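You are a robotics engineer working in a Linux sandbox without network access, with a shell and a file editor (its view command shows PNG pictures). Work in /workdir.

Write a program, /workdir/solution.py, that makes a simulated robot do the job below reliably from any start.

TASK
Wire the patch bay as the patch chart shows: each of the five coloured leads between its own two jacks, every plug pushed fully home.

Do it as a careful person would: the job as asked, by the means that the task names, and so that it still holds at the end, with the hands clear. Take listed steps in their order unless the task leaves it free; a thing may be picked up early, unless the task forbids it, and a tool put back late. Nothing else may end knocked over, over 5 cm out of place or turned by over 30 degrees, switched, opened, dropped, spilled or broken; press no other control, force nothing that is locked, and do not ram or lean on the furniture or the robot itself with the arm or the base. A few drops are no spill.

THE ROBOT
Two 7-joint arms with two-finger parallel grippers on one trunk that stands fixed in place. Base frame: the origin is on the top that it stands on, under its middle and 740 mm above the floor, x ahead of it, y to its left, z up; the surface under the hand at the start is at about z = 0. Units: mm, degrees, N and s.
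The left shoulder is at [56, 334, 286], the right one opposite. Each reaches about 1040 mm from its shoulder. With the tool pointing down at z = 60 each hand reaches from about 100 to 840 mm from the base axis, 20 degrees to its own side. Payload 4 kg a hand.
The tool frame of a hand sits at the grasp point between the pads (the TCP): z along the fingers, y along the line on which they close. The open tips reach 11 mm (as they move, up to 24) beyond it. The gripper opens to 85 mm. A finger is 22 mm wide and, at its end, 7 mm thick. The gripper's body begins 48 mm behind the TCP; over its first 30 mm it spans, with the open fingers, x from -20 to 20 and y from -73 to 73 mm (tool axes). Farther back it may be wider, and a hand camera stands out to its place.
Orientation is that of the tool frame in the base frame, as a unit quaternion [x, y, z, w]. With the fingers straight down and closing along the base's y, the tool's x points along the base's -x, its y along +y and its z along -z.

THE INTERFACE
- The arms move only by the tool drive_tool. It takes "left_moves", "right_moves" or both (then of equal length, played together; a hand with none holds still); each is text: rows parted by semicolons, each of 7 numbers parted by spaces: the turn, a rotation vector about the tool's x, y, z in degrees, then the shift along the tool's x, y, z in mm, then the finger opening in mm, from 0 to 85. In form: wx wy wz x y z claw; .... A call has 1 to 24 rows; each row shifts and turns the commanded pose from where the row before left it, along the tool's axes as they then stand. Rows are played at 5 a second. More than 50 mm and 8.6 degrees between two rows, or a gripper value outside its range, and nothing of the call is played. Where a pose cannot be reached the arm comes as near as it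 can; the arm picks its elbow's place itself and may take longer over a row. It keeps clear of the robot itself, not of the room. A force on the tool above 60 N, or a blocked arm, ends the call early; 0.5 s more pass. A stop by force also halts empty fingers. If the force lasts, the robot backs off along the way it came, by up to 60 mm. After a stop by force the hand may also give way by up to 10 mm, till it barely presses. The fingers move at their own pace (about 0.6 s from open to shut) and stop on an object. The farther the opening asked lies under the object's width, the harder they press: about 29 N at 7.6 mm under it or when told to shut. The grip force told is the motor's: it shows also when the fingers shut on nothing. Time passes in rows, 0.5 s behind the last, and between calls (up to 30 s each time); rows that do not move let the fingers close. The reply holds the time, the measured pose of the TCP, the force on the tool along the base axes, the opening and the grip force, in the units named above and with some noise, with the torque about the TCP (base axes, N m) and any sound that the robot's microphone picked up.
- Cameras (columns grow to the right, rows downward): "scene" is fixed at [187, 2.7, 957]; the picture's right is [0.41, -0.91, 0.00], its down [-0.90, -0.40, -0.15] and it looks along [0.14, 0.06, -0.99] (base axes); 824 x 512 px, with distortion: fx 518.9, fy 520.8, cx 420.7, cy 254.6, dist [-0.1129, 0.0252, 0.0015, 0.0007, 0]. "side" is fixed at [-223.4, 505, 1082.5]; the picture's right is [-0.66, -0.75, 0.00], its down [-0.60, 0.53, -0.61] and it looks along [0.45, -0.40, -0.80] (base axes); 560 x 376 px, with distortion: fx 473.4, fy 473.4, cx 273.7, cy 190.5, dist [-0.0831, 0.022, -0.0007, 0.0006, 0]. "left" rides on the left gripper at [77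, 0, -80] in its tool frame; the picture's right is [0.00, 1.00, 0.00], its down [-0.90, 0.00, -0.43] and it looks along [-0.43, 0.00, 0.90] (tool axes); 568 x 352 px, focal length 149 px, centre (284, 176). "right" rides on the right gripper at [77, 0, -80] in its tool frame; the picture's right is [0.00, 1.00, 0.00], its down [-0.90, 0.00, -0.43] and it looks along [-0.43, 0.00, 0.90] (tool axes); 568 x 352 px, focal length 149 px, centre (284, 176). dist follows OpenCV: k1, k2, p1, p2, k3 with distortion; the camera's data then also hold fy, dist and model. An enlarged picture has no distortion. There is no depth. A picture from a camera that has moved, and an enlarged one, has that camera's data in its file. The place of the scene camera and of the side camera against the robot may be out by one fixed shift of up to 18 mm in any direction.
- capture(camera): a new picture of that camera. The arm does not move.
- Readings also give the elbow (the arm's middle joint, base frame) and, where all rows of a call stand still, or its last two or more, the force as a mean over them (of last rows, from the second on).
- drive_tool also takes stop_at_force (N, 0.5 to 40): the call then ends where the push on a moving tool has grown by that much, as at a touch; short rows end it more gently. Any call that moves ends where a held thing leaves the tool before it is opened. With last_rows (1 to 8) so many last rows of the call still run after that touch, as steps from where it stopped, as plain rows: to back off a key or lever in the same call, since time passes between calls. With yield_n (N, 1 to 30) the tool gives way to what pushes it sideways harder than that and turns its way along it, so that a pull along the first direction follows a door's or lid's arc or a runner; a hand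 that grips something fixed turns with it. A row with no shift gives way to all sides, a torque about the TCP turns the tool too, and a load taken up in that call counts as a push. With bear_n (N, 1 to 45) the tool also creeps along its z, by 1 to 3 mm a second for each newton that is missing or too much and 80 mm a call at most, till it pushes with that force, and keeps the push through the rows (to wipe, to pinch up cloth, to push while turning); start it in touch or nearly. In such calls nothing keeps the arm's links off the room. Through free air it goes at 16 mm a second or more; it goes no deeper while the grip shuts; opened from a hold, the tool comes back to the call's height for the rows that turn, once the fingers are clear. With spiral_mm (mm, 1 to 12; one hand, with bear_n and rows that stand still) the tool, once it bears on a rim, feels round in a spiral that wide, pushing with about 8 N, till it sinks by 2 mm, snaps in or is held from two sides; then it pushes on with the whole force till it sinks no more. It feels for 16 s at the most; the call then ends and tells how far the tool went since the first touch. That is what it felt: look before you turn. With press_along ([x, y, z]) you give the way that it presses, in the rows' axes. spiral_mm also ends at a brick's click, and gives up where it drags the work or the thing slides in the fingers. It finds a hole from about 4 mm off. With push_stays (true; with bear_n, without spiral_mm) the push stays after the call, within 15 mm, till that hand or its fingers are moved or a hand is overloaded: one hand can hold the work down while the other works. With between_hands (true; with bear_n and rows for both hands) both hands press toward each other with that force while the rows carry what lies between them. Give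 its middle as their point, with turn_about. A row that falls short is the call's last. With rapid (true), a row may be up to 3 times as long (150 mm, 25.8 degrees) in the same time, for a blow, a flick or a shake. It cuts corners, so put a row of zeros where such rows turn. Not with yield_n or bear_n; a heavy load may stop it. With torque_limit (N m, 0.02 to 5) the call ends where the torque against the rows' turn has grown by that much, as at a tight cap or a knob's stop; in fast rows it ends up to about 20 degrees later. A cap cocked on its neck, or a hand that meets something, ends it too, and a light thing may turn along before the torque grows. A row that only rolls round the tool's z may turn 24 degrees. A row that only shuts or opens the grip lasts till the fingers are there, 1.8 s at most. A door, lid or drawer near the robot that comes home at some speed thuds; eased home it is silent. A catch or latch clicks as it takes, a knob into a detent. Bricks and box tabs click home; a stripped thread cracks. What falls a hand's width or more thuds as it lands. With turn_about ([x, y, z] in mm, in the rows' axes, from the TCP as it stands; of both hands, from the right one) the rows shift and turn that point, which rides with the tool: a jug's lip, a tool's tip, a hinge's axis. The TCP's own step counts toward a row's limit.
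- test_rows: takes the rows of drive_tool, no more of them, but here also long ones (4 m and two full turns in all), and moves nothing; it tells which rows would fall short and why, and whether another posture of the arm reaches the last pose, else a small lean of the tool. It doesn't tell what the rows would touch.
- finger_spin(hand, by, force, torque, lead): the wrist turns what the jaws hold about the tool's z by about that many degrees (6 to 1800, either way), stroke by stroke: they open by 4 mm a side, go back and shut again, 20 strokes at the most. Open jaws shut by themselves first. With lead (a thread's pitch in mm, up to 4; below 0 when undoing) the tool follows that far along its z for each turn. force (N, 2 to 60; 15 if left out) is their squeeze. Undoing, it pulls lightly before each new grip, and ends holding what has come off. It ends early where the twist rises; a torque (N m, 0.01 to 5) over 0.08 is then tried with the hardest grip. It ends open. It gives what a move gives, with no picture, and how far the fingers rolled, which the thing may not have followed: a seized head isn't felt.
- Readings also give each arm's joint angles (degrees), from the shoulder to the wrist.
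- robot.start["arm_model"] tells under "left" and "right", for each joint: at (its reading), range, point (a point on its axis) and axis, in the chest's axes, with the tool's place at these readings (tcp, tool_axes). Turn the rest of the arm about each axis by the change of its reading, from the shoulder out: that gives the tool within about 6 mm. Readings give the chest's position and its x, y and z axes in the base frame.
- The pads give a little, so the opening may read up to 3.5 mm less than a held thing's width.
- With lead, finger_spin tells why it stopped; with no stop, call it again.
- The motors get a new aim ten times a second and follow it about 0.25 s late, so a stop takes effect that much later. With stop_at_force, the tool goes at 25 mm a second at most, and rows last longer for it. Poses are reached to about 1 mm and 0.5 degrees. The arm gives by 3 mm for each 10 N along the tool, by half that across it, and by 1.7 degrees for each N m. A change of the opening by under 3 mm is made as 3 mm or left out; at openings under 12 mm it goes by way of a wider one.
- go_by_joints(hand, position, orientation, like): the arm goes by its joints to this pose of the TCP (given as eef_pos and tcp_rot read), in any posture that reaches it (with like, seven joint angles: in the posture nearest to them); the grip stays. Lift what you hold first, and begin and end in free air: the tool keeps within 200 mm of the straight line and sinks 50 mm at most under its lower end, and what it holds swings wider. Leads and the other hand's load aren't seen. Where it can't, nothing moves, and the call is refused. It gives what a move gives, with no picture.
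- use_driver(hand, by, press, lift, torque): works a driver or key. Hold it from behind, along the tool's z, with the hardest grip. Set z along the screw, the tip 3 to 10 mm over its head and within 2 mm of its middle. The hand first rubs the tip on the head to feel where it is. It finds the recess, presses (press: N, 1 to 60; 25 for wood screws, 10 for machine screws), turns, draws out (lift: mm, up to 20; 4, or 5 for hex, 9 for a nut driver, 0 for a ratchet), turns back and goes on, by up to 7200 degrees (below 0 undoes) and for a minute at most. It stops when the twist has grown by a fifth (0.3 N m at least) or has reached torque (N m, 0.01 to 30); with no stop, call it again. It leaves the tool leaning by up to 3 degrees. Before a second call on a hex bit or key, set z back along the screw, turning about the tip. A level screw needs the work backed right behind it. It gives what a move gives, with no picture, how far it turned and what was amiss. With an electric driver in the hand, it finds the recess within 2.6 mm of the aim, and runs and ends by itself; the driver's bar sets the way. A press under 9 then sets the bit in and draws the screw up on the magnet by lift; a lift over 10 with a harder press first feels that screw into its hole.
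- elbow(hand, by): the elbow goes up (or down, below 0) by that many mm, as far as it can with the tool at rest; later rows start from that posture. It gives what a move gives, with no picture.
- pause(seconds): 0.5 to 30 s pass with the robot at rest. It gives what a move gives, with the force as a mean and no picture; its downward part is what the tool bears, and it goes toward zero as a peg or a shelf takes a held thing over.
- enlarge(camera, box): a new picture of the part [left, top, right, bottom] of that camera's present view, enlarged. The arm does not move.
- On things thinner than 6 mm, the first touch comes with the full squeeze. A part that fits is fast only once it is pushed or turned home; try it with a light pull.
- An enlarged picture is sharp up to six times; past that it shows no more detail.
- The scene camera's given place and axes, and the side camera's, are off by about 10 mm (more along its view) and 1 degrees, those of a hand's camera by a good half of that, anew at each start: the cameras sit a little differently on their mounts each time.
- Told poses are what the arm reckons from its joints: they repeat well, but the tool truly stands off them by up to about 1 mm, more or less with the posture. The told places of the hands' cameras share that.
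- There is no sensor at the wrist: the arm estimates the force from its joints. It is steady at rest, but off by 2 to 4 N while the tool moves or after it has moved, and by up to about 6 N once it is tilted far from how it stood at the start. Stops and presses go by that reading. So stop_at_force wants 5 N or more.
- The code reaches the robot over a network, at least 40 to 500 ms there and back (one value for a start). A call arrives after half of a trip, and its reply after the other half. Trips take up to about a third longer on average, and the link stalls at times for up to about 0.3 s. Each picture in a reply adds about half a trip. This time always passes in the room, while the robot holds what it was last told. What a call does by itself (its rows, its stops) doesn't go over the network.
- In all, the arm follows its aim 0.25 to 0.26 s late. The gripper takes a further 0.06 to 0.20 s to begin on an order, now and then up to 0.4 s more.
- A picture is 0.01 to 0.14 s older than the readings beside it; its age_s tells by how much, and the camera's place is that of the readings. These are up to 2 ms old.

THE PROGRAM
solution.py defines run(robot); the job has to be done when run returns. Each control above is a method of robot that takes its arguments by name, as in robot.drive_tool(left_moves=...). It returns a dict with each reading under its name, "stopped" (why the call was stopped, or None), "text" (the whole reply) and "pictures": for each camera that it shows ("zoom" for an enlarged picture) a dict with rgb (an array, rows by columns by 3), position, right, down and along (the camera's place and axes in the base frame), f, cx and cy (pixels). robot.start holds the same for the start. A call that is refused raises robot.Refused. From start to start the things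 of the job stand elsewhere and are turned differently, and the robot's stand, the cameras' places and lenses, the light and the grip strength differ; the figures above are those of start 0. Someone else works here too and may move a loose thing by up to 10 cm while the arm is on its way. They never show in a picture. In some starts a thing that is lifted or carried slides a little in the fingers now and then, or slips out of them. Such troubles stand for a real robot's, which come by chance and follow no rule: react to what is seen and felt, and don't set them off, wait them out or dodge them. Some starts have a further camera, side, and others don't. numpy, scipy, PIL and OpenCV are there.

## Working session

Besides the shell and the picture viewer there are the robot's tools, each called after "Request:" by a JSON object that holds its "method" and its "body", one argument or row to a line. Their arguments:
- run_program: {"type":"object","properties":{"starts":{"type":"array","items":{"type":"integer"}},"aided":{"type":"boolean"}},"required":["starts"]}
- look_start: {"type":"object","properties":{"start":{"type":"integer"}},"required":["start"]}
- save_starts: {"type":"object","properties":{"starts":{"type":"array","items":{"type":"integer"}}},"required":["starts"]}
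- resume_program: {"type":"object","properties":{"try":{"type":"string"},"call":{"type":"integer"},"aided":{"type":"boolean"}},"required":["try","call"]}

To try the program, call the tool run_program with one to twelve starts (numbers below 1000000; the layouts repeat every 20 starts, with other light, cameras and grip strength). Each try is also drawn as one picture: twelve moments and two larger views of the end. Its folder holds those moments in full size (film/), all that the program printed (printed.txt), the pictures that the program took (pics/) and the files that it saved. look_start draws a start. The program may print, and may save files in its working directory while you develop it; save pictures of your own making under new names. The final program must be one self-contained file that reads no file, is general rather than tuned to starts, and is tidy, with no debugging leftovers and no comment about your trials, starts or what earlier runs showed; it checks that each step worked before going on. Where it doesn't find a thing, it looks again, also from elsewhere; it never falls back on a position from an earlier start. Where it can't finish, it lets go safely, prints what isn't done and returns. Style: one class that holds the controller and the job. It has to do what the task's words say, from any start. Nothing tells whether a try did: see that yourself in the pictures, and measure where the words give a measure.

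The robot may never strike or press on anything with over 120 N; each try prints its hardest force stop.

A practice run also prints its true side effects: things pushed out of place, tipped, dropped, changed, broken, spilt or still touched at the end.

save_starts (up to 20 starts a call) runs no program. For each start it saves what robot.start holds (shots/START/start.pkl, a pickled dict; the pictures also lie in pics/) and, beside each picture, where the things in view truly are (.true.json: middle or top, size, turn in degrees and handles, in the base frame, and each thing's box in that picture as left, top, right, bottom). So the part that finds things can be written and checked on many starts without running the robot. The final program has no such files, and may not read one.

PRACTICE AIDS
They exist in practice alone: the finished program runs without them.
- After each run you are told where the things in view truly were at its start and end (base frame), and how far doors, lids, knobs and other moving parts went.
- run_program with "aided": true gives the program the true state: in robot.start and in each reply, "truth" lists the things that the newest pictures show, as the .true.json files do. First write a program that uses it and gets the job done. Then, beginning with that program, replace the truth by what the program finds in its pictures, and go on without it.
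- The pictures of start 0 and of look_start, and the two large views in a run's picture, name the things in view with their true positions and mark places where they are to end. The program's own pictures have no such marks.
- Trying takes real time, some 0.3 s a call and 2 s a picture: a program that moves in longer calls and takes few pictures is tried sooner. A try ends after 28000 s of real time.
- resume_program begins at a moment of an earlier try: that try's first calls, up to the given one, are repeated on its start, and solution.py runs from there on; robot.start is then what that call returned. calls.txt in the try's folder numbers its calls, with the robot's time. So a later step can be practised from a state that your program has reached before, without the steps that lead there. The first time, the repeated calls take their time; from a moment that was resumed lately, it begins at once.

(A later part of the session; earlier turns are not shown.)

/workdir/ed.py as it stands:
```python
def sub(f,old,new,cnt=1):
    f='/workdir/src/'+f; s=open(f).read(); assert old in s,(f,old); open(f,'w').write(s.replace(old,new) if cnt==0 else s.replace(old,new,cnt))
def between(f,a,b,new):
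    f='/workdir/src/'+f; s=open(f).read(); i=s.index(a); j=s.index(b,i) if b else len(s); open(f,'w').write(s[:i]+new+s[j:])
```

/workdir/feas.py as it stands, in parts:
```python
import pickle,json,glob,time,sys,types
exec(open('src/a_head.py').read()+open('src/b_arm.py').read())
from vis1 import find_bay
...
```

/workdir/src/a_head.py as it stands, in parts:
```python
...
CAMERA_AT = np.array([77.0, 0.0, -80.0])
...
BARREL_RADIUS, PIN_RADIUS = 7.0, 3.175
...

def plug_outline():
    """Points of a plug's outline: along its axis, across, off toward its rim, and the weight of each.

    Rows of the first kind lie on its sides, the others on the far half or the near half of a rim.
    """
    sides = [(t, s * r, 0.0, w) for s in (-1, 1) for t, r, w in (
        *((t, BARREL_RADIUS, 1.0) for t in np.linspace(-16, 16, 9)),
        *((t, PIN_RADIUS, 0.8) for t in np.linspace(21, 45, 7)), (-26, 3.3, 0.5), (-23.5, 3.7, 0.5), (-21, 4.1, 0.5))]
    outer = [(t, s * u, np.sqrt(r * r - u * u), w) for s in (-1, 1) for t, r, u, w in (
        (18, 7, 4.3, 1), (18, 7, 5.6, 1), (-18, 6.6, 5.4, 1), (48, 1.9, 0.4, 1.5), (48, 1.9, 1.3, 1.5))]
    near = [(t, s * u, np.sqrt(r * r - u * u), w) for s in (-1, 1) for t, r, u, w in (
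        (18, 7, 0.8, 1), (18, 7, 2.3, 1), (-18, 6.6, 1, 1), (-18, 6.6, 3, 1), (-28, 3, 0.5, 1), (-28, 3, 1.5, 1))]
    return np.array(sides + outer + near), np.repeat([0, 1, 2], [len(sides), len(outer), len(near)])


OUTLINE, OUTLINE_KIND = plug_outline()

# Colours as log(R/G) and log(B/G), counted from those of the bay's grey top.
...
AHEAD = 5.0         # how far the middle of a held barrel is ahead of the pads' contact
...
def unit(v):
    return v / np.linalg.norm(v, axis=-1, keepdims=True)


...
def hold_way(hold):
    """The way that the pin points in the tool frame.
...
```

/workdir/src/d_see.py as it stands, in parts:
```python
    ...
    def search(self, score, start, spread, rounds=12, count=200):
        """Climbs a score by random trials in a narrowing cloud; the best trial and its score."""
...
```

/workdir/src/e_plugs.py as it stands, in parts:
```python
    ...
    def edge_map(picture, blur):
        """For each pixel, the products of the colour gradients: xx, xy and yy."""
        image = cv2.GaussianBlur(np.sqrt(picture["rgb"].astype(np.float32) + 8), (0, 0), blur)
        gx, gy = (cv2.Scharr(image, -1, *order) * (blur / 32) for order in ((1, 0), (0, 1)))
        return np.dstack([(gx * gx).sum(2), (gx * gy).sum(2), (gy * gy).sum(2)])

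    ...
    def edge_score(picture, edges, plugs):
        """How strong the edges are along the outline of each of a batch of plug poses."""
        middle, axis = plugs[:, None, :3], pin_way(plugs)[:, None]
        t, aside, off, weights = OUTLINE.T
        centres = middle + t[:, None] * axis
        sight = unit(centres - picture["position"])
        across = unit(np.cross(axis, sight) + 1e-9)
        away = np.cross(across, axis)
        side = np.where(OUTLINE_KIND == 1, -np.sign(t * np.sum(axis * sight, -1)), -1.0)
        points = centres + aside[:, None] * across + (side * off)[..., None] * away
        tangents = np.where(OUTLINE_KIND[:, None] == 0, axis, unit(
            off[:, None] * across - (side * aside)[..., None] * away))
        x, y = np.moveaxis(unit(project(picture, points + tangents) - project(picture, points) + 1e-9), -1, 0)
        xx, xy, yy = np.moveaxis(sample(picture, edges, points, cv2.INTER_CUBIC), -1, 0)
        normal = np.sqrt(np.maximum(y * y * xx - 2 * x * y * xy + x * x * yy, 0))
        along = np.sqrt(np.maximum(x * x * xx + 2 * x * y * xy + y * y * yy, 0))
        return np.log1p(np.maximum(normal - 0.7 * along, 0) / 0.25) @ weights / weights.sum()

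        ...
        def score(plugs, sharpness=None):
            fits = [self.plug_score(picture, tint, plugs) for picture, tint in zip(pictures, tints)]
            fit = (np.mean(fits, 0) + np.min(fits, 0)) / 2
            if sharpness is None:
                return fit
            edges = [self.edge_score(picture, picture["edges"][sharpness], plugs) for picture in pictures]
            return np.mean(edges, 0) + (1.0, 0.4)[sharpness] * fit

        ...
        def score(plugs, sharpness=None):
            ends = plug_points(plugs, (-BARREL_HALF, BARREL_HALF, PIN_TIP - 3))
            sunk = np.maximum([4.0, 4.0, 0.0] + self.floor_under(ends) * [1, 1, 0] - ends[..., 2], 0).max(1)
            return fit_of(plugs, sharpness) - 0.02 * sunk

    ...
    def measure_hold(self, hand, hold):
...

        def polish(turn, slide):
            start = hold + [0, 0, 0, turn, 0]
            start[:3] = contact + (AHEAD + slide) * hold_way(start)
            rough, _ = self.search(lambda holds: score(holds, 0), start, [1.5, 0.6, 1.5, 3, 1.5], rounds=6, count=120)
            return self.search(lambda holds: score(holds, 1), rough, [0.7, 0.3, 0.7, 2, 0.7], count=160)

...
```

View /workdir/v/a.png

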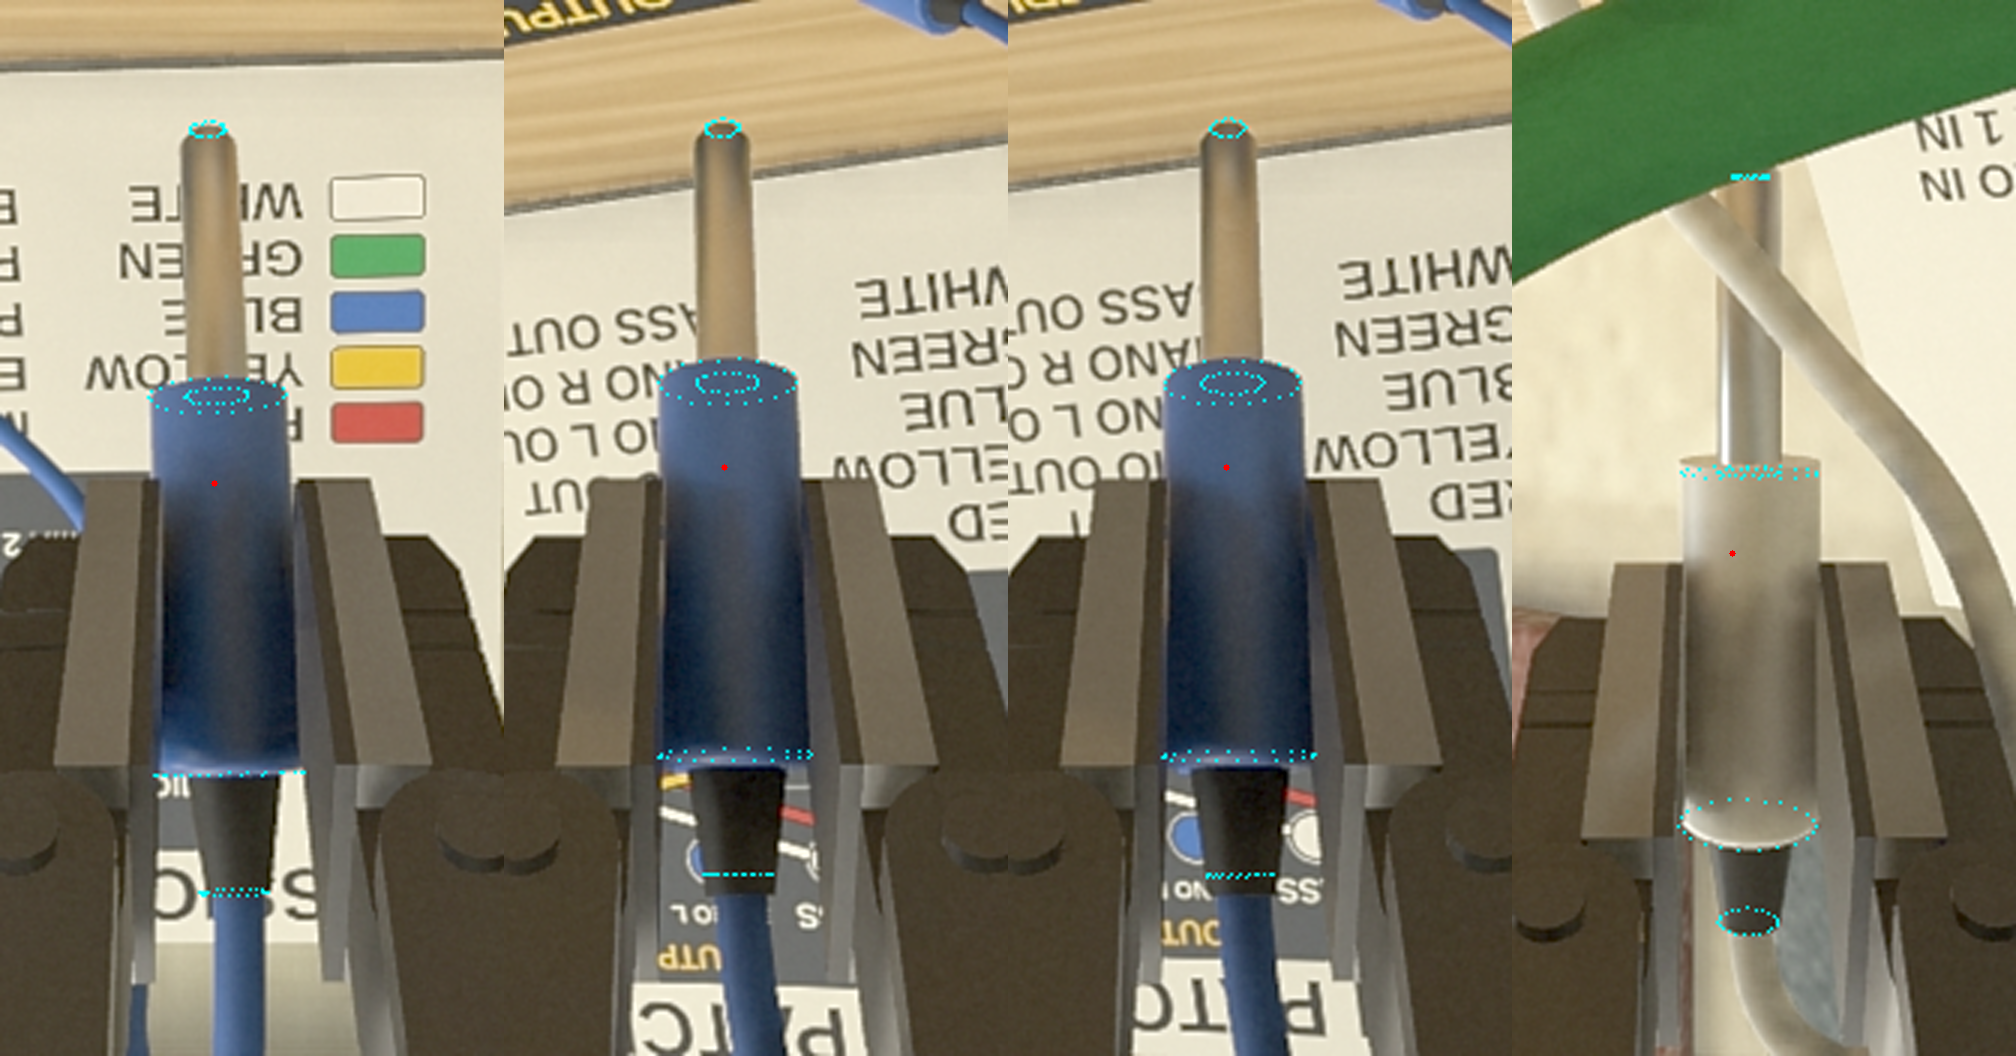

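```bash
cd /workdir && python - <<'E'
from ed import *
between('a_head.py','def plug_outline():','OUTLINE, OUTLINE_KIND','''def plug_outline():
    """Points of a plug's outline: along its axis, across, off toward its rim, weight and slope of each.

    Rows of the first kind lie on its sides, the others on the far half or the near half of a rim.
    """
    profile = [*((t, BARREL_RADIUS, 1.0, 0.0) for t in np.linspace(-16, 16, 9)),
               *((t, PIN_RADIUS, 0.8, 0.0) for t in (21, 25, 29, 33, 37, 41, 43, 45)),
               *((t, 3.3 + 0.16 * (t + 26), 0.5, 0.16) for t in (-26, -23.5, -21)),
               (46.7, 2.75, 1.5, -0.9), (47.4, 2.1, 1.5, -1.1)]
    sides = [(t, s * r, 0.0, weight, s * slope) for s in (-1, 1) for t, r, weight, slope in profile]
    outer, near = ([(t, s * u, np.sqrt(r * r - u * u), weight, 0.0) for s in (-1, 1) for t, r, u, weight in rims] for rims in (
        ((18, 7, 4.3, 1), (18, 7, 5.6, 1), (-18, 6.6, 5.4, 1), (48, 1.5, 0.3, 1.5), (48, 1.5, 0.9, 1.5)),
        ((18, 7, 0.8, 1), (18, 7, 2.3, 1), (-18, 4.6, 0.8, 1), (-18, 4.6, 2.6, 1), (-28, 3, 0.5, 1.5), (-28, 3, 1.5, 1.5))))
    return np.array(sides + outer + near), np.repeat([0, 1, 2], [len(sides), len(outer), len(near)])


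''')
between('e_plugs.py','        """For each pixel, the products of the colour gradients','        return np.dstack([(gx * gx)','''        """For each pixel, the products of the colour gradients, taken against the light round it: xx, xy and yy."""
        light = np.square(picture["rgb"].astype(np.float32) + 8)
        image, gain = cv2.GaussianBlur(light, (0, 0), blur), cv2.GaussianBlur(light, (0, 0), blur + 3) ** -0.75
        gx, gy = (cv2.Scharr(image, -1, *order) * gain * (blur / 128) for order in ((1, 0), (0, 1)))
''')
sub('e_plugs.py','t, aside, off, weights = OUTLINE.T','t, aside, off, weights, slope = OUTLINE.T')
sub('e_plugs.py','OUTLINE_KIND[:, None] == 0, axis, unit(','OUTLINE_KIND[:, None] == 0, axis + slope[:, None] * across, unit(')
between('e_plugs.py','        def polish(turn, slide):',None,'''        def moved_by(turn, slide):
            start = hold + [0, 0, 0, turn, 0]
            start[:3] = contact + (AHEAD + slide) * hold_way(start)
            return start

        def polish(start):
            return self.search(lambda holds: score(holds, 1), start, [0.7, 0.3, 0.7, 2, 0.7], rounds=10, count=120)

        starts = [moved_by(turn, slide) for turn in (-26, -13, 0, 13, 26, 40) for slide in (-6, -2, 2, 7, 12)]
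        rough = [self.search(lambda holds: score(holds, 0), start, [1.5, 0.6, 1.5, 4, 1.5], rounds=4, count=64) for start in starts]
        rough.sort(key=lambda pair: -pair[1])
        found, fit = max((polish(start) for start, _ in rough[:6]), key=lambda pair: pair[1])
        sight = unit(found[:3] - CAMERA_AT)
        found, fit = max([(found, fit)] + [polish(found + np.r_[deeper * sight, turn, 0])
                                           for deeper, turn in ((-6, 0), (-3, 0), (3, 0), (6, 0), (-2, -5), (2, 5))],
                         key=lambda pair: pair[1])
        self.last_hold = (found, 0, fit)
        return found if fit > 1.0 else None
''')
E
time OMP_NUM_THREADS=1 OPENBLAS_NUM_THREADS=1 python t_hold.py 011_start0 011_start3 014_start0 014_start3 015_start0
```

```text
84 79 tilt err [0.39 0.79 1.37 1.83]
('011_start0', 'left') 6 depth [0.02 0.88 1.62] y [-0.99  0.44  1.16]
('011_start0', 'right') 4 depth [-0.39  0.62  0.64] y [0.49 0.75 1.24]
('011_start3', 'left') 11 depth [-1.48 -1.05 -0.15] y [0.88 1.25 1.52]
('011_start3', 'right') 3 depth [-0.3  -0.19  0.06] y [-0.61  0.45  0.58]
('014_start0', 'left') 11 depth [-0.69  0.68  1.28] y [-0.93 -0.62  1.14]
('014_start0', 'right') 22 depth [1.01 1.92 5.65] y [0.12 0.59 0.97]
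('014_start3', 'left') 8 depth [-0.73  0.97  1.78] y [0.09 0.5  1.63]
('014_start3', 'right') 8 depth [-0.42  0.32  3.21] y [0.17 0.79 0.9 ]
('015_start0', 'right') 6 depth [0.68 0.99 1.57] y [0.22 0.7  1.05]
green 11 depth [-1.05  0.36  1.34] fit [1.17 1.45]
blue 35 depth [-0.08  1.72  3.75] fit [1.35 1.66]
white 16 depth [-1.43 -0.26  0.79] fit [1.16 1.47]
red 12 depth [-0.67  0.99  1.58] fit [1.21 1.38]
yellow 5 depth [-0.5   1.1   1.28] fit [1.32 1.41]
014_start0 604 yellow 55.0 [ 2.17 -1.71 -0.66  0.16  4.15] fit 0.71 tilt 3.9 true 104 depth 2.0
014_start0 610 yellow 55.0 [-1.29 -0.92 -0.86  1.16 -1.72] fit 0.76 tilt 6.0 true 102 depth 3.8
014_start0 607 yellow 55.0 [-3.18 -0.   -6.47 53.37  3.33] fit 0.83 tilt 83.9 true 135 depth -7.5
014_start3 169 blue 45.0 [9.42 1.89 9.92 0.86 0.39] fit 1.04 tilt 1.0 true 16 depth 4.7
014_start0 159 blue 45.0 [ 2.24  0.81  2.79 -5.25  0.26] fit 1.68 tilt 5.3 true 8 depth 5.9
014_start0 192 blue 45.0 [ 2.5   1.07  2.81 -4.63 -0.27] fit 1.57 tilt 0.9 true 2 depth 6.0
014_start0 173 blue 45.0 [ 2.31  1.15  3.34 -4.63 -0.41] fit 1.60 tilt 2.0 true 2 depth 5.7
014_start0 463 white 66.0 [-2.19  1.49  3.81 -0.83  0.42] fit 1.27 tilt 0.9 true 1 depth 5.0
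014_start0 287 blue 45.0 [-2.16  0.93  2.6  -5.57  0.15] fit 1.66 tilt 5.5 true 7 depth 3.6
014_start0 337 blue 45.0 [-0.45  0.81  0.8  -4.41  0.8 ] fit 1.68 tilt 4.0 true 5 depth 3.9
014_start3 201 blue 45.0 [ 7.27  1.03  7.14 -7.61 -0.72] fit 1.42 tilt 0.3 true 2 depth 3.2
014_start3 193 blue 45.0 [ 6.96  0.78  6.81 -5.28 -0.99] fit 1.44 tilt 2.3 true 1 depth 3.3
real	0m37.411s
user	1m10.535s
sys	0m0.917s
```

```bash
cd /workdir && ls && wc -l src/* && cat build.sh ed.py && cat src/a_head.py src/b_arm.py
```

```text
base.py
bays.pkl
build.sh
ch.py
col.py
det.pkl
dev.py
ed.py
exp1.py
exp2.py
exp3.py
exp4.py
exp5.py
feas.py
kin.py
mont.py
off1.py
pairs.pkl
pics
runs
shots
shp.py
solution.py
src
start0
t_c2.py
t_cal.py
t_cal2.py
t_cal3.py
t_col.py
t_dbg.py
t_det.py
t_det2.py
t_find.py
t_h3.py
t_hold.py
t_hold2.py
t_lay.py
t_pair.py
t_plan.py
t_set.py
t_shape.py
tile.py
tr.py
v
vis1.py
x1.py
  272 src/a_head.py
  241 src/b_arm.py
   67 src/c_move.py
  261 src/d_see.py
  255 src/e_plugs.py
  185 src/f_plan.py
  278 src/g_job.py
   93 src/z_dev.py
   27 src/z_test1.py
 1679 total
#!/bin/sh
cat src/[a-y]_*.py src/z_dev.py $1 > solution.py && python -c "import solution"
def sub(f,old,new,cnt=1):
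    f='/workdir/src/'+f; s=open(f).read(); assert old in s,(f,old); open(f,'w').write(s.replace(old,new) if cnt==0 else s.replace(old,new,cnt))
def between(f,a,b,new):
    f='/workdir/src/'+f; s=open(f).read(); i=s.index(a); j=s.index(b,i) if b else len(s); open(f,'w').write(s[:i]+new+s[j:])
"""Wire a patch bay as its chart shows.

Each plug is taken with the hand at a slant, stood upright and pushed into its
jack. The hand cameras find the bay, the chart and the plugs, and every move is
tried on a model of the arm and the desk before it is made.

Lengths are in mm. A "stance" is a pose of the tool as six numbers: x, y, z,
heading (the side that the camera is on), lean (about that heading) and slant
(of the fingers toward that heading), the angles in degrees.
"""
import cv2
import numpy as np
from scipy.optimize import least_squares, linear_sum_assignment
from scipy.spatial.transform import Rotation

HANDS = ("left", "right")
UP = np.array([0.0, 0.0, 1.0])
TOOL_DOWN = np.diag([1.0, -1.0, -1.0])
CAMERA_AT = np.array([77.0, 0.0, -80.0])

# The bay, in its own frame: origin in the middle of its top, y toward the outputs.
BAY_HALF = np.array([137.0, 67.0])
BAY_TOP = 53.0
MAP_STEP = 0.5
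JACKS = np.array([[39.0 * (col - 2.5), 24.0 * row, 0.0] for row in (1, -1) for col in range(6)])

# The chart, in its own frame: origin in the middle of its front foot, y toward its back.
CHART_LEAN = np.radians(26.5)
CHART_HALF_WIDTH, CHART_DEPTH, CHART_TOP = 210.0, 193.0, 265.0
CHART_PANEL_AT, CHART_PANEL_HALF = 197.0, np.array([127.0, 68.0])
CHART_DOTS = JACKS[:, :2] * 1.025

# A plug, along its axis from the middle of its barrel.
BARREL_RADIUS, PIN_RADIUS = 7.0, 3.175
BOOT_END, BARREL_HALF, PIN_TIP = -28.0, 18.0, 48.0
PIN_LENGTH = PIN_TIP - BARREL_HALF
CORD_REACH = 275.0      # how far a lead's two ends may be taken apart


def plug_outline():
    """Points of a plug's outline: along its axis, across, off toward its rim, weight and slope of each.

    Rows of the first kind lie on its sides, the others on the far half or the near half of a rim.
    """
    profile = [*((t, BARREL_RADIUS, 1.0, 0.0) for t in np.linspace(-16, 16, 9)),
               *((t, PIN_RADIUS, 0.8, 0.0) for t in (21, 25, 29, 33, 37, 41, 43, 45)),
               *((t, 3.3 + 0.16 * (t + 26), 0.5, 0.16) for t in (-26, -23.5, -21)),
               (46.7, 2.75, 1.5, -0.9), (47.4, 2.1, 1.5, -1.1)]
    sides = [(t, s * r, 0.0, weight, s * slope) for s in (-1, 1) for t, r, weight, slope in profile]
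    outer, near = ([(t, s * u, np.sqrt(r * r - u * u), weight, 0.0) for s in (-1, 1) for t, r, u, weight in rims] for rims in (
        ((18, 7, 4.3, 1), (18, 7, 5.6, 1), (-18, 6.6, 5.4, 1), (48, 1.5, 0.3, 1.5), (48, 1.5, 0.9, 1.5)),
        ((18, 7, 0.8, 1), (18, 7, 2.3, 1), (-18, 4.6, 0.8, 1), (-18, 4.6, 2.6, 1), (-28, 3, 0.5, 1.5), (-28, 3, 1.5, 1.5))))
    return np.array(sides + outer + near), np.repeat([0, 1, 2], [len(sides), len(outer), len(near)])


OUTLINE, OUTLINE_KIND = plug_outline()

# Colours as log(R/G) and log(B/G), counted from those of the bay's grey top.
HUES = {"green": (-0.66, -0.52), "blue": (-0.38, 0.58), "white": (0.01, -0.04),
        "red": (0.95, -0.1), "yellow": (0.2, -1.1)}

PAD_HALF, PAD_END = 11.0, 23.5
AHEAD = 5.0         # how far the middle of a held barrel is ahead of the pads' contact
GAP = 23.0          # finger opening round a plug
CAGE = 18.0         # finger opening that frees a plug but keeps it from rolling
SAFE_Z = 260.0      # tool height for travel, over the cords of the finished leads
HOVER = 82.0        # a held pin's height over the bay while it is lined up

# Angles between the fingers and a plug that suit its insertion, each with a cost.
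INSERTION_ANGLES = ((45.0, 0.0), (55.0, 0.4), (35.0, 0.6), (66.0, 1.0))
# Where a pin feels for a jack's mouth, toward the camera and sideways, after each fresh look.
SEARCHES = ([(0, 0), (3, 0), (-3, 0)], [(0, 0), (0, 2.5), (0, -2.5), (5.5, 0), (-5.5, 0)],
            [(2.5, 2.5), (-2.5, -2.5), (2.5, -2.5), (-2.5, 2.5)])


def mirrored(balls, axis):
    balls = np.array(balls, float)
    other = balls.copy()
    other[:, axis] *= -1
    return np.vstack([balls, other])


# The hand as balls (x, y, z, radius) in the tool frame, the fingers' ends first.
HAND_BALLS = np.vstack([
    mirrored(mirrored([[6.5, 14.5, 19, 4.5], [6, 15.5, 9, 6], [6, 16.5, -3, 7], [6, 17.5, -14, 7]], 0), 1),
    mirrored(mirrored([[6, 30.5, -24, 9], [11, 18, -26, 10], [6, 43, -42, 11], [6, 55, -64, 13],
                       [10, 16, -48, 12], [6, 40, -76, 13]], 0), 1),
    mirrored([[-43, 8, -86, 16], [-43, 8, -112, 16], [60, 28, -135, 29]], 1),
    [[79, 0, -94, 26], [52, 0, -112, 18], [55, 0, -150, 30], [0, 0, -105, 43], [0, 0, -140, 45],
     [0, 0, -180, 45], [0, 0, -220, 48], [0, 0, -265, 56], [0, 0, -310, 58]]])
FINGER_BALLS = 16


def unit(v):
    return v / np.linalg.norm(v, axis=-1, keepdims=True)


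def level(heading):
    """The level unit vector of a heading."""
    angle = np.radians(heading)
    return np.stack([np.cos(angle), np.sin(angle), np.zeros_like(angle)], -1)


def heading_of(v):
    return np.degrees(np.arctan2(v[..., 1], v[..., 0]))


def wrap(angle):
    return (angle + 180.0) % 360.0 - 180.0


def turned(heading):
    """The axes, as columns, of a level frame with this heading."""
    x = level(np.asarray(heading, float))
    return np.stack([x, np.cross(UP, x), np.broadcast_to(UP, x.shape)], -1)


def axes_of(stance):
    angles = np.asarray(stance, float)[..., 3:] * [1, 1, -1]
    matrix = Rotation.from_euler("ZXY", angles.reshape(-1, 3), degrees=True).as_matrix()
    return matrix.reshape(angles.shape + (3,)) @ TOOL_DOWN


def stance_of(place, axes):
    turn = axes @ TOOL_DOWN
    angles = [np.arctan2(-turn[..., 0, 1], turn[..., 1, 1]), np.arcsin(np.clip(turn[..., 2, 1], -1, 1)),
              np.arctan2(turn[..., 2, 0], turn[..., 2, 2])]
    return np.concatenate([place, np.degrees(np.stack(angles, -1))], -1)


def stance_with(point, place, heading, slant, lean=0.0):
    """The stance that puts a point of the tool frame at a place."""
    stance = np.r_[0.0, 0.0, 0.0, heading, lean, slant]
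    stance[:3] = place - axes_of(stance) @ point
    return stance


def shifted(stance, shift):
    return stance + np.r_[shift, 0.0, 0.0, 0.0]


def raised(stance, height):
    return shifted(stance, UP * max(height - stance[2], 0.0))


def side_steps(stance, sweep):
    """Two stances for a pair of pictures, to the left and right of one."""
    return [shifted(stance, axes_of(stance)[:, 1] * sweep * side) for side in (-0.5, 0.5)]


def in_rows(stances, step=45.0, turn=7.5):
    """Cuts the straight ways between stances into steps that fit a row each."""
    rows = [stances[0]]
    for a, b in zip(stances, stances[1:]):
        count = max(np.linalg.norm(b[:3] - a[:3]) / step, np.linalg.norm(b[3:] - a[3:]) / turn)
        if count > 1e-6:
            rows.extend(np.linspace(a, b, int(np.ceil(count)) + 1)[1:])
    return np.array(rows)


def to_segment(points, a, b):
    along = np.clip((points - a) @ (b - a) / ((b - a) @ (b - a)), 0.0, 1.0)
    return np.linalg.norm(points - a - along[..., None] * (b - a), axis=-1)


def project(picture, points):
    ray = points - picture["position"]
    depth = np.maximum(ray @ picture["along"], 1.0)
    x, y = ray @ picture["right"] / depth, ray @ picture["down"] / depth
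    if "dist" in picture:
        r2 = np.minimum(x * x + y * y, 1.5)
        gain = 1 + picture["dist"][0] * r2 + picture["dist"][1] * r2 * r2
        x, y = x * gain, y * gain
    return np.stack([picture["cx"] + picture["f"] * x,
                     picture["cy"] + picture.get("fy", picture["f"]) * y], -1)


def ray_of(picture, pixel):
    x, y = (np.asarray(pixel) - [picture["cx"], picture["cy"]]).T / picture["f"]
    return unit(picture["along"] + np.multiply.outer(x, picture["right"]) + np.multiply.outer(y, picture["down"]))


def sample(picture, image, points, how=cv2.INTER_LINEAR):
    """An image's values where the points lie in it; 0 outside it."""
    pixels = project(picture, points).astype(np.float32)
    values = cv2.remap(image, pixels.reshape(-1, *pixels.shape[-2:]), None, how)
    return values.reshape(points.shape[:-1] + image.shape[2:])


def grid(half, step):
    """Points of the plane z = 0 round its origin, as rows by columns by 3."""
    x, y = np.meshgrid(*(np.arange(-round(h / step), round(h / step) + 1) * step for h in half))
    return np.stack([x, y, np.zeros_like(x)], -1)


def log_grey(picture):
    return np.log(picture["rgb"].astype(np.float32).mean(2) + 8)


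def log_hue(rgb, cast=(0.0, 0.0)):
    """log(R/G) and log(B/G) less a camera's cast, and the log of the brightest channel."""
    log = np.log(rgb.astype(np.float32) + 8)
    return log[..., 0] - log[..., 1] - cast[0], log[..., 2] - log[..., 1] - cast[1], log.max(-1)


def hold_way(hold):
    """The way that the pin points in the tool frame.

    A hold is the barrel's place there, the pin's angle from the fingers and its skew toward one pad.
    """
    angle, skew = np.radians(hold[..., 3]), np.radians(hold[..., 4])
    return np.stack([np.sin(angle) * np.cos(skew), np.sin(skew), np.cos(angle) * np.cos(skew)], -1)


def held_point(hold, along=0.0):
    """A point of a held plug's axis in the tool frame."""
    return hold[..., :3] + along * hold_way(hold)


def firm(hold):
    """Whether a hold has the pin pointing well ahead and enough of the barrel between the pads to push it."""
    barrel = held_point(hold, np.arange(-BARREL_HALF, BARREL_HALF)[:, None])
    between = (np.abs(barrel[:, 0]) <= PAD_HALF) & (barrel[:, 2] <= PAD_END)
    lowest = np.max(np.array([[PAD_HALF, 0, PAD_END], [-PAD_HALF, 0, PAD_END]]) @ hold_way(hold))
    return 20 < hold[3] < 76 and between.sum() >= 4 and held_point(hold, BARREL_HALF) @ hold_way(hold) > lowest + 4


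def fine_detail(grey, blur):
    """What is left of a top view without its shading and glare; 0 where it shows nothing."""
    seen = cv2.erode((grey > 0).astype(np.float32), np.ones((5, 5)))
    smooth = cv2.GaussianBlur(grey * seen, (0, 0), blur) / (cv2.GaussianBlur(seen, (0, 0), blur) + 1e-6)
    return np.tanh((grey - smooth) / 0.25) * seen


def pin_way(plugs):
    """The way that the pin points, for plugs given as x, y, z, heading and rise."""
    rise = np.radians(plugs[..., 4:5])
    return level(plugs[..., 3]) * np.cos(rise) + UP * np.sin(rise)


def plug_points(plugs, along):
    """Points of the plugs' axes, this far from the middle of the barrel toward the pin."""
    return plugs[..., None, :3] + pin_way(plugs)[..., None, :] * np.array(along, float)[:, None]


def ramp(x, low, high):
    return np.clip((x - low) / (high - low), 0.0, 1.0)


class PatchBayJob:
    """The controller and the job."""

    def __init__(self, robot):
        self.robot = robot
        self.readings = robot.start
        self.random = np.random.default_rng(0)
        chest, axes = np.array(robot.start["chest position"]), np.array(robot.start["chest axes"])
        self.models = {hand: self.arm_model(robot.start["arm_model"][hand], chest, axes) for hand in HANDS}
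        self.openings = dict.fromkeys(HANDS, 85.0)
        self.parked = set()
        self.snapped = False    # whether a plug was heard to snap home
        self.active = None      # the hand at work
        self.casts = {}         # hand: its camera's colour cast
        self.print_map = None   # the fine detail of the bay's top
        self.mounts = {}        # hand: how its camera truly sits against its told place
        self.bay = None         # x, y, heading
        self.chart = None       # x, y, heading
        self.wiring = {}        # colour: its two jacks
        self.seated = {}        # jack: colour
        self.desk = []          # points known to lie on the desk
        self.loose = {colour: [] for colour in HUES}         # colour: its loose plugs as last seen

    # ------------------------------------------------------------ arm model

    @staticmethod
    def arm_model(told, chest, axes):
        spins = unit(np.array(told["axis"]) @ axes)
        return {"at": np.radians(told["at"]), "range": np.radians(told["range"]),
                "points": chest + np.array(told["point"]) @ axes, "spins": spins,
                "skews": np.array([np.cross(np.eye(3), spin) for spin in spins]),
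                "tcp": chest + np.array(told["tcp"]) @ axes,
                "axes": Rotation.from_matrix((np.array(told["tool_axes"]) @ axes).T).as_matrix()}

    def forward(self, hand, joints):
        """Tool place and axes, joint places and joint axes for a batch of postures."""
        model = self.models[hand]
        turn, shift = np.tile(np.eye(3), (len(joints), 1, 1)), np.zeros((len(joints), 3))
        points, spins = [], []
        for angle, point, spin, skew in zip((joints - model["at"]).T, model["points"], model["spins"], model["skews"]):
            points.append(turn @ point + shift)
            spins.append(turn @ spin)
            angle = angle[:, None, None]
            turn = turn @ (np.eye(3) + np.sin(angle) * skew + (1 - np.cos(angle)) * (skew @ skew))
            shift = points[-1] - turn @ point
        return turn @ model["tcp"] + shift, turn @ model["axes"], np.stack(points, 1), np.stack(spins, 1)

    def step_toward(self, hand, joints, stances):
        """One least-squares step of a batch of postures, as the arm takes it, and how far off they were."""
        place, axes, points, spins = self.forward(hand, joints)
        twist = Rotation.from_matrix(axes_of(stances) @ axes.transpose(0, 2, 1)).as_rotvec()
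        error = np.hstack([(stances[:, :3] - place) / 1000, twist])
        motion = np.concatenate([np.cross(spins, place[:, None] - points) / 1000, spins], 2)
        low, high = self.models[hand]["range"].T
        free = np.ones(joints.shape)
        for _ in range(2):
            weighted = motion * free[..., None]
            system = motion.transpose(0, 2, 1) @ weighted + 1e-4 * np.eye(6)
            change = np.clip((weighted @ np.linalg.solve(system, error[..., None]))[..., 0], -0.5, 0.5)
            free[(joints + change < low) | (joints + change > high)] = 1e-4
        return np.clip(joints + change, low, high), np.linalg.norm(error * [1000, 1000, 1000, 200, 200, 200], axis=1)

    def posture(self, hand):
        return np.radians(self.readings[hand + "_joint angles"])

    def tool(self, hand):
        axes = Rotation.from_quat(self.readings[hand + "_tcp_rot"]).as_matrix()
        return np.array(self.readings[hand + "_eef_pos"], float), axes

    def stance(self, hand, near=0.0):
        """The hand's stance, with its heading within half a turn of the one given."""
        stance = stance_of(*self.tool(hand))
        stance[3] = near + wrap(stance[3] - near)
        return stance

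    # ------------------------------------------------------------ clearances

    def on_bay(self, points):
        return np.r_[self.bay[:2], BAY_TOP] + points @ turned(self.bay[2]).T

    def in_bay(self, points):
        return (points - np.r_[self.bay[:2], BAY_TOP]) @ turned(self.bay[2])

    def room_distance(self, points):
        """How far points are from the bay, its plugs, the chart and the wall behind the chart."""
        local = self.in_bay(points)
        out = np.concatenate([np.abs(local[..., :2]) - BAY_HALF, local[..., 2:]], -1)
        distance = np.linalg.norm(np.maximum(out, 0), axis=-1) + np.minimum(out.max(-1), 0)
        over = np.maximum(local[..., 2] - (BARREL_HALF - BOOT_END), 0) ** 2
        for jack in self.seated:
            aside = (local[..., 0] - JACKS[jack, 0]) ** 2 + (local[..., 1] - JACKS[jack, 1]) ** 2
            distance = np.minimum(distance, np.sqrt(aside + over) - BARREL_RADIUS)
        return np.minimum(distance, self.chart_distance(points) - 8)

    def chart_distance(self, points):
        """How far points are from the chart and from the wall behind it."""
        x, y, z = np.moveaxis((points - np.r_[self.chart[:2], 0]) @ turned(self.chart[2]), -1, 0)
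        ahead = z * np.sin(CHART_LEAN) - y * np.cos(CHART_LEAN)
        chart = np.maximum(np.maximum(np.abs(x) - CHART_HALF_WIDTH, z - CHART_TOP), ahead)
        return np.minimum(chart, CHART_DEPTH - y)

    def body_distance(self, hand, points):
        """How far points are from the mast, the arms' feet and the other arm, unless that is yet to be parked."""
        other = HANDS[hand == "left"]
        rods = [([-100, 0, 80], [45, 0, 80], 42), ([0, 0, 0], [0, 0, 60], 48), ([0, 0, 100], [-200, 0, 950], 30)]
        for model in self.models.values():
            rods.append((model["points"][1] * [1, 1, 0], model["points"][1], 55))
        if other != self.active:
            tool, _, joints, _ = self.forward(other, self.posture(other)[None])
            chain = [*joints[0, [1, 3, 5]], tool[0]]
            rods += [(a, b, 75) for a, b in zip(chain, chain[1:])]
        return np.min([to_segment(points, np.array(a, float), np.array(b, float)) - r for a, b, r in rods], 0)

    def hand_clearance(self, hand, places, axes):
        """The least room round the hand in each pose; the fingers' ends may touch the desk."""
        points = places[..., None, :] + HAND_BALLS[:, :3] @ np.swapaxes(axes, -1, -2)
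        distance = self.room_distance(points)
        rest = points[..., FINGER_BALLS:, :]
        distance[..., FINGER_BALLS:] = np.min(
            [distance[..., FINGER_BALLS:], rest[..., 2], self.body_distance(hand, rest)], 0)
        return (distance - HAND_BALLS[:, 3]).min(-1)

    def loop_cost(self, stances):
        """How deep the hand is, in each stance, where the cords of the finished leads are apt to be."""
        points = stances[:, None, :3] + HAND_BALLS[FINGER_BALLS:, :3] @ axes_of(stances).transpose(0, 2, 1)
        cost = np.zeros(len(stances))
        for jacks in self.wiring.values():
            if all(jack in self.seated for jack in jacks):
                apart = to_segment(points, *self.on_bay(JACKS[jacks] + 95 * UP)) - HAND_BALLS[FINGER_BALLS:, 3]
                cost += 0.8 * ramp(apart[:, -12:].min(1), 70, -30)
        return cost

    def arm_clearance(self, hand, joints):
        """The least room round the elbow and forearm in each posture."""
        points = self.forward(hand, joints)[2]
        points = np.stack([(points[:, 1] + 2 * points[:, 3]) / 3, points[:, 3],
                           (points[:, 3] + points[:, 4]) / 2, points[:, 4], points[:, 5]], 1)
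        distance = np.min([self.room_distance(points), self.body_distance(hand, points), points[..., 2]], 0)
        return distance.min(1) - 58

    # ------------------------------------------------------------ planning

    def follow(self, hand, joints, routes):
        """Plays routes on the model from these postures: each one's strain, inf where it fails."""
        limits = self.models[hand]["range"]
        length = max(map(len, routes))
        routes = np.array([np.vstack([route, np.tile(route[-1], (length - len(route), 1))]) for route in routes])
        joints, strain = joints.copy(), np.zeros(len(routes))
        for row in range(length):
            live = np.flatnonzero(np.isfinite(strain))
            if not len(live):
                break
            now = joints[live]
            for _ in range(3):
                now, error = self.step_toward(hand, now, routes[live, row])
            slack = np.degrees(np.minimum(now - limits[:, 0], limits[:, 1] - now))
            room = self.arm_clearance(hand, now)
            jump = np.degrees(np.abs(now - joints[live]).max(1))
            cost = (ramp(slack.min(1), 12, 0) + 2 * ramp(slack[:, [3, 5]].min(1), 8, 0) + 2 * ramp(room, 30, 0)
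                    + ramp(np.degrees(now[:, 3]), 40, 15) + ramp(jump, 14, 30))
            cost[(error > 1.5) | (room < 0) | (jump > 30)] = np.inf
            joints[live], strain[live] = now, np.maximum(strain[live], cost)
        return strain

    def postures_for(self, hand, stances):
        """For each stance, elbow-up postures with the elbow swung differently; NaN where there is none."""
        foot = self.models[hand]["points"][1]
        wrists = stances[:, :3] - 310 * axes_of(stances)[..., 2] - foot
        spin = self.models[hand]["spins"][0, 2]
        found = []
        for swing in (0, -35, 35, -70, 70):
            joints = np.tile(np.radians([0.0, 30, swing, 95, 0, 60, 0]), (len(stances), 1))
            place, _, points, _ = self.forward(hand, joints[:1])
            joints[:, 0] = np.radians(wrap(spin * (heading_of(wrists) - heading_of(points[0, 5] - foot))))
            place, axes, _, spins = self.forward(hand, joints)
            want = axes_of(stances)[..., 0]
            joints[:, 6] = np.clip(np.arctan2(np.sum(np.cross(axes[..., 0], want) * spins[:, 6], 1),
                                              np.sum(axes[..., 0] * want, 1)), -3.0, 3.0)
            for _ in range(14):
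                joints, error = self.step_toward(hand, joints, stances)
            joints[error > 0.5] = np.nan
            found.append(joints)
        return np.stack(found, 1)

    def swing_is_clear(self, hand, start, end):
        """Whether the arm stays clear, and near the straight line, while its joints go from start to end."""
        joints = np.linspace(start, end, 25)
        places, axes, _, _ = self.forward(hand, joints)
        return (places[:, 2].min() > min(places[0, 2], places[-1, 2]) - 25
                and to_segment(places, places[0], places[-1] + 0.01).max() < 180
                and self.hand_clearance(hand, places, axes).min() > 0 and self.arm_clearance(hand, joints).min() > 0)

    def reachable(self, hand, stances):
        """Which of these stances the arm can take with its elbow and forearm clear."""
        if not len(stances):
            return np.zeros(0, bool)
        postures = self.postures_for(hand, np.array(stances))
        room = self.arm_clearance(hand, np.nan_to_num(postures).reshape(-1, 7)).reshape(len(stances), -1)
        return np.any((room > 0) & np.isfinite(postures[..., 0]), 1)

    def choose(self, options):
        """The cheapest option that its arm can play, with its "lead_in" and "swing" filled in; or None.

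        An option has a hand, a cost and a route of stances. The hand rises, comes over the route's
        beginning, either in a straight line or by a swing of its joints, and sinks to it.
        """
        options = sorted(options, key=lambda option: option["cost"])
        for first in range(0, min(len(options), 200), 40):
            ranked = [plan for hand in HANDS for plan in self.ways_into(
                hand, [option for option in options[first:first + 40] if option["hand"] == hand])]
            for plan in sorted(ranked, key=lambda plan: plan["cost"]):
                hand = plan["hand"]
                if plan["swing"] is None or self.swing_is_clear(hand, self.risen_posture(hand), plan["swing"]):
                    return plan
        return None

    def playable(self, hand, options):
        """The cheapest option whose route the hand can play from where it is; or None."""
        options = sorted(options, key=lambda option: option["cost"])
        for first in range(0, min(len(options), 200), 40):
            clear = [option for option in options[first:first + 40] if self.route_clearance(hand, option["route"]) >= 0]
            if clear:
                routes = [in_rows([self.stance(hand, option["route"][0][3]), *option["route"]]) for option in clear]
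                costs = self.follow(hand, np.tile(self.posture(hand), (len(clear), 1)), routes)
                if np.isfinite(costs).any():
                    return clear[np.argmin(costs + [option["cost"] for option in clear])]
        return None

    def ways_into(self, hand, options):
        """A plan for each way in which the arm can come to an option's route and play it."""
        options = [option for option in options if self.route_clearance(hand, option["route"]) >= 0]
        if not options:
            return []
        here, posture = self.stance(hand), self.posture(hand)
        tops = np.array([raised(option["route"][0], SAFE_Z) for option in options])
        trials = []
        for option, top, postures in zip(options, tops, self.postures_for(hand, tops)):
            for laps in (-360, 0, 360):
                start = np.r_[here[:3], top[3] + wrap(here[3] - top[3]) + laps, here[4:]]
                lead_in = [start, raised(start, SAFE_Z), top]
                rows = in_rows(lead_in)[1:]
                if abs(start[3] - top[3]) < 300 and (not len(rows) or self.route_clearance(hand, rows) >= 0):
                    trials.append((dict(option, lead_in=lead_in, swing=None), posture, len(rows) / 50))
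            trials += [(dict(option, lead_in=[top], swing=joints), joints, 0.4 + np.abs(joints - posture).max() / 4)
                       for joints in postures if np.isfinite(joints).all()]
        if not trials:
            return []
        strains = self.follow(hand, np.array([joints for _, joints, _ in trials]),
                              [in_rows([*plan["lead_in"], *plan["route"]]) for plan, _, _ in trials])
        return [dict(plan, cost=plan["cost"] + effort + strain)
                for (plan, _, effort), strain in zip(trials, strains) if np.isfinite(strain)]

    def risen_posture(self, hand):
        joints = self.posture(hand)[None]
        here = self.stance(hand)
        for stance in in_rows([here, raised(here, SAFE_Z)]):
            for _ in range(2):
                joints, _ = self.step_toward(hand, joints, stance[None])
        return joints[0]

    def route_clearance(self, hand, route):
        rows = in_rows(route, step=45.01, turn=7.51)
        return self.hand_clearance(hand, rows[:, :3], axes_of(rows)).min()
```

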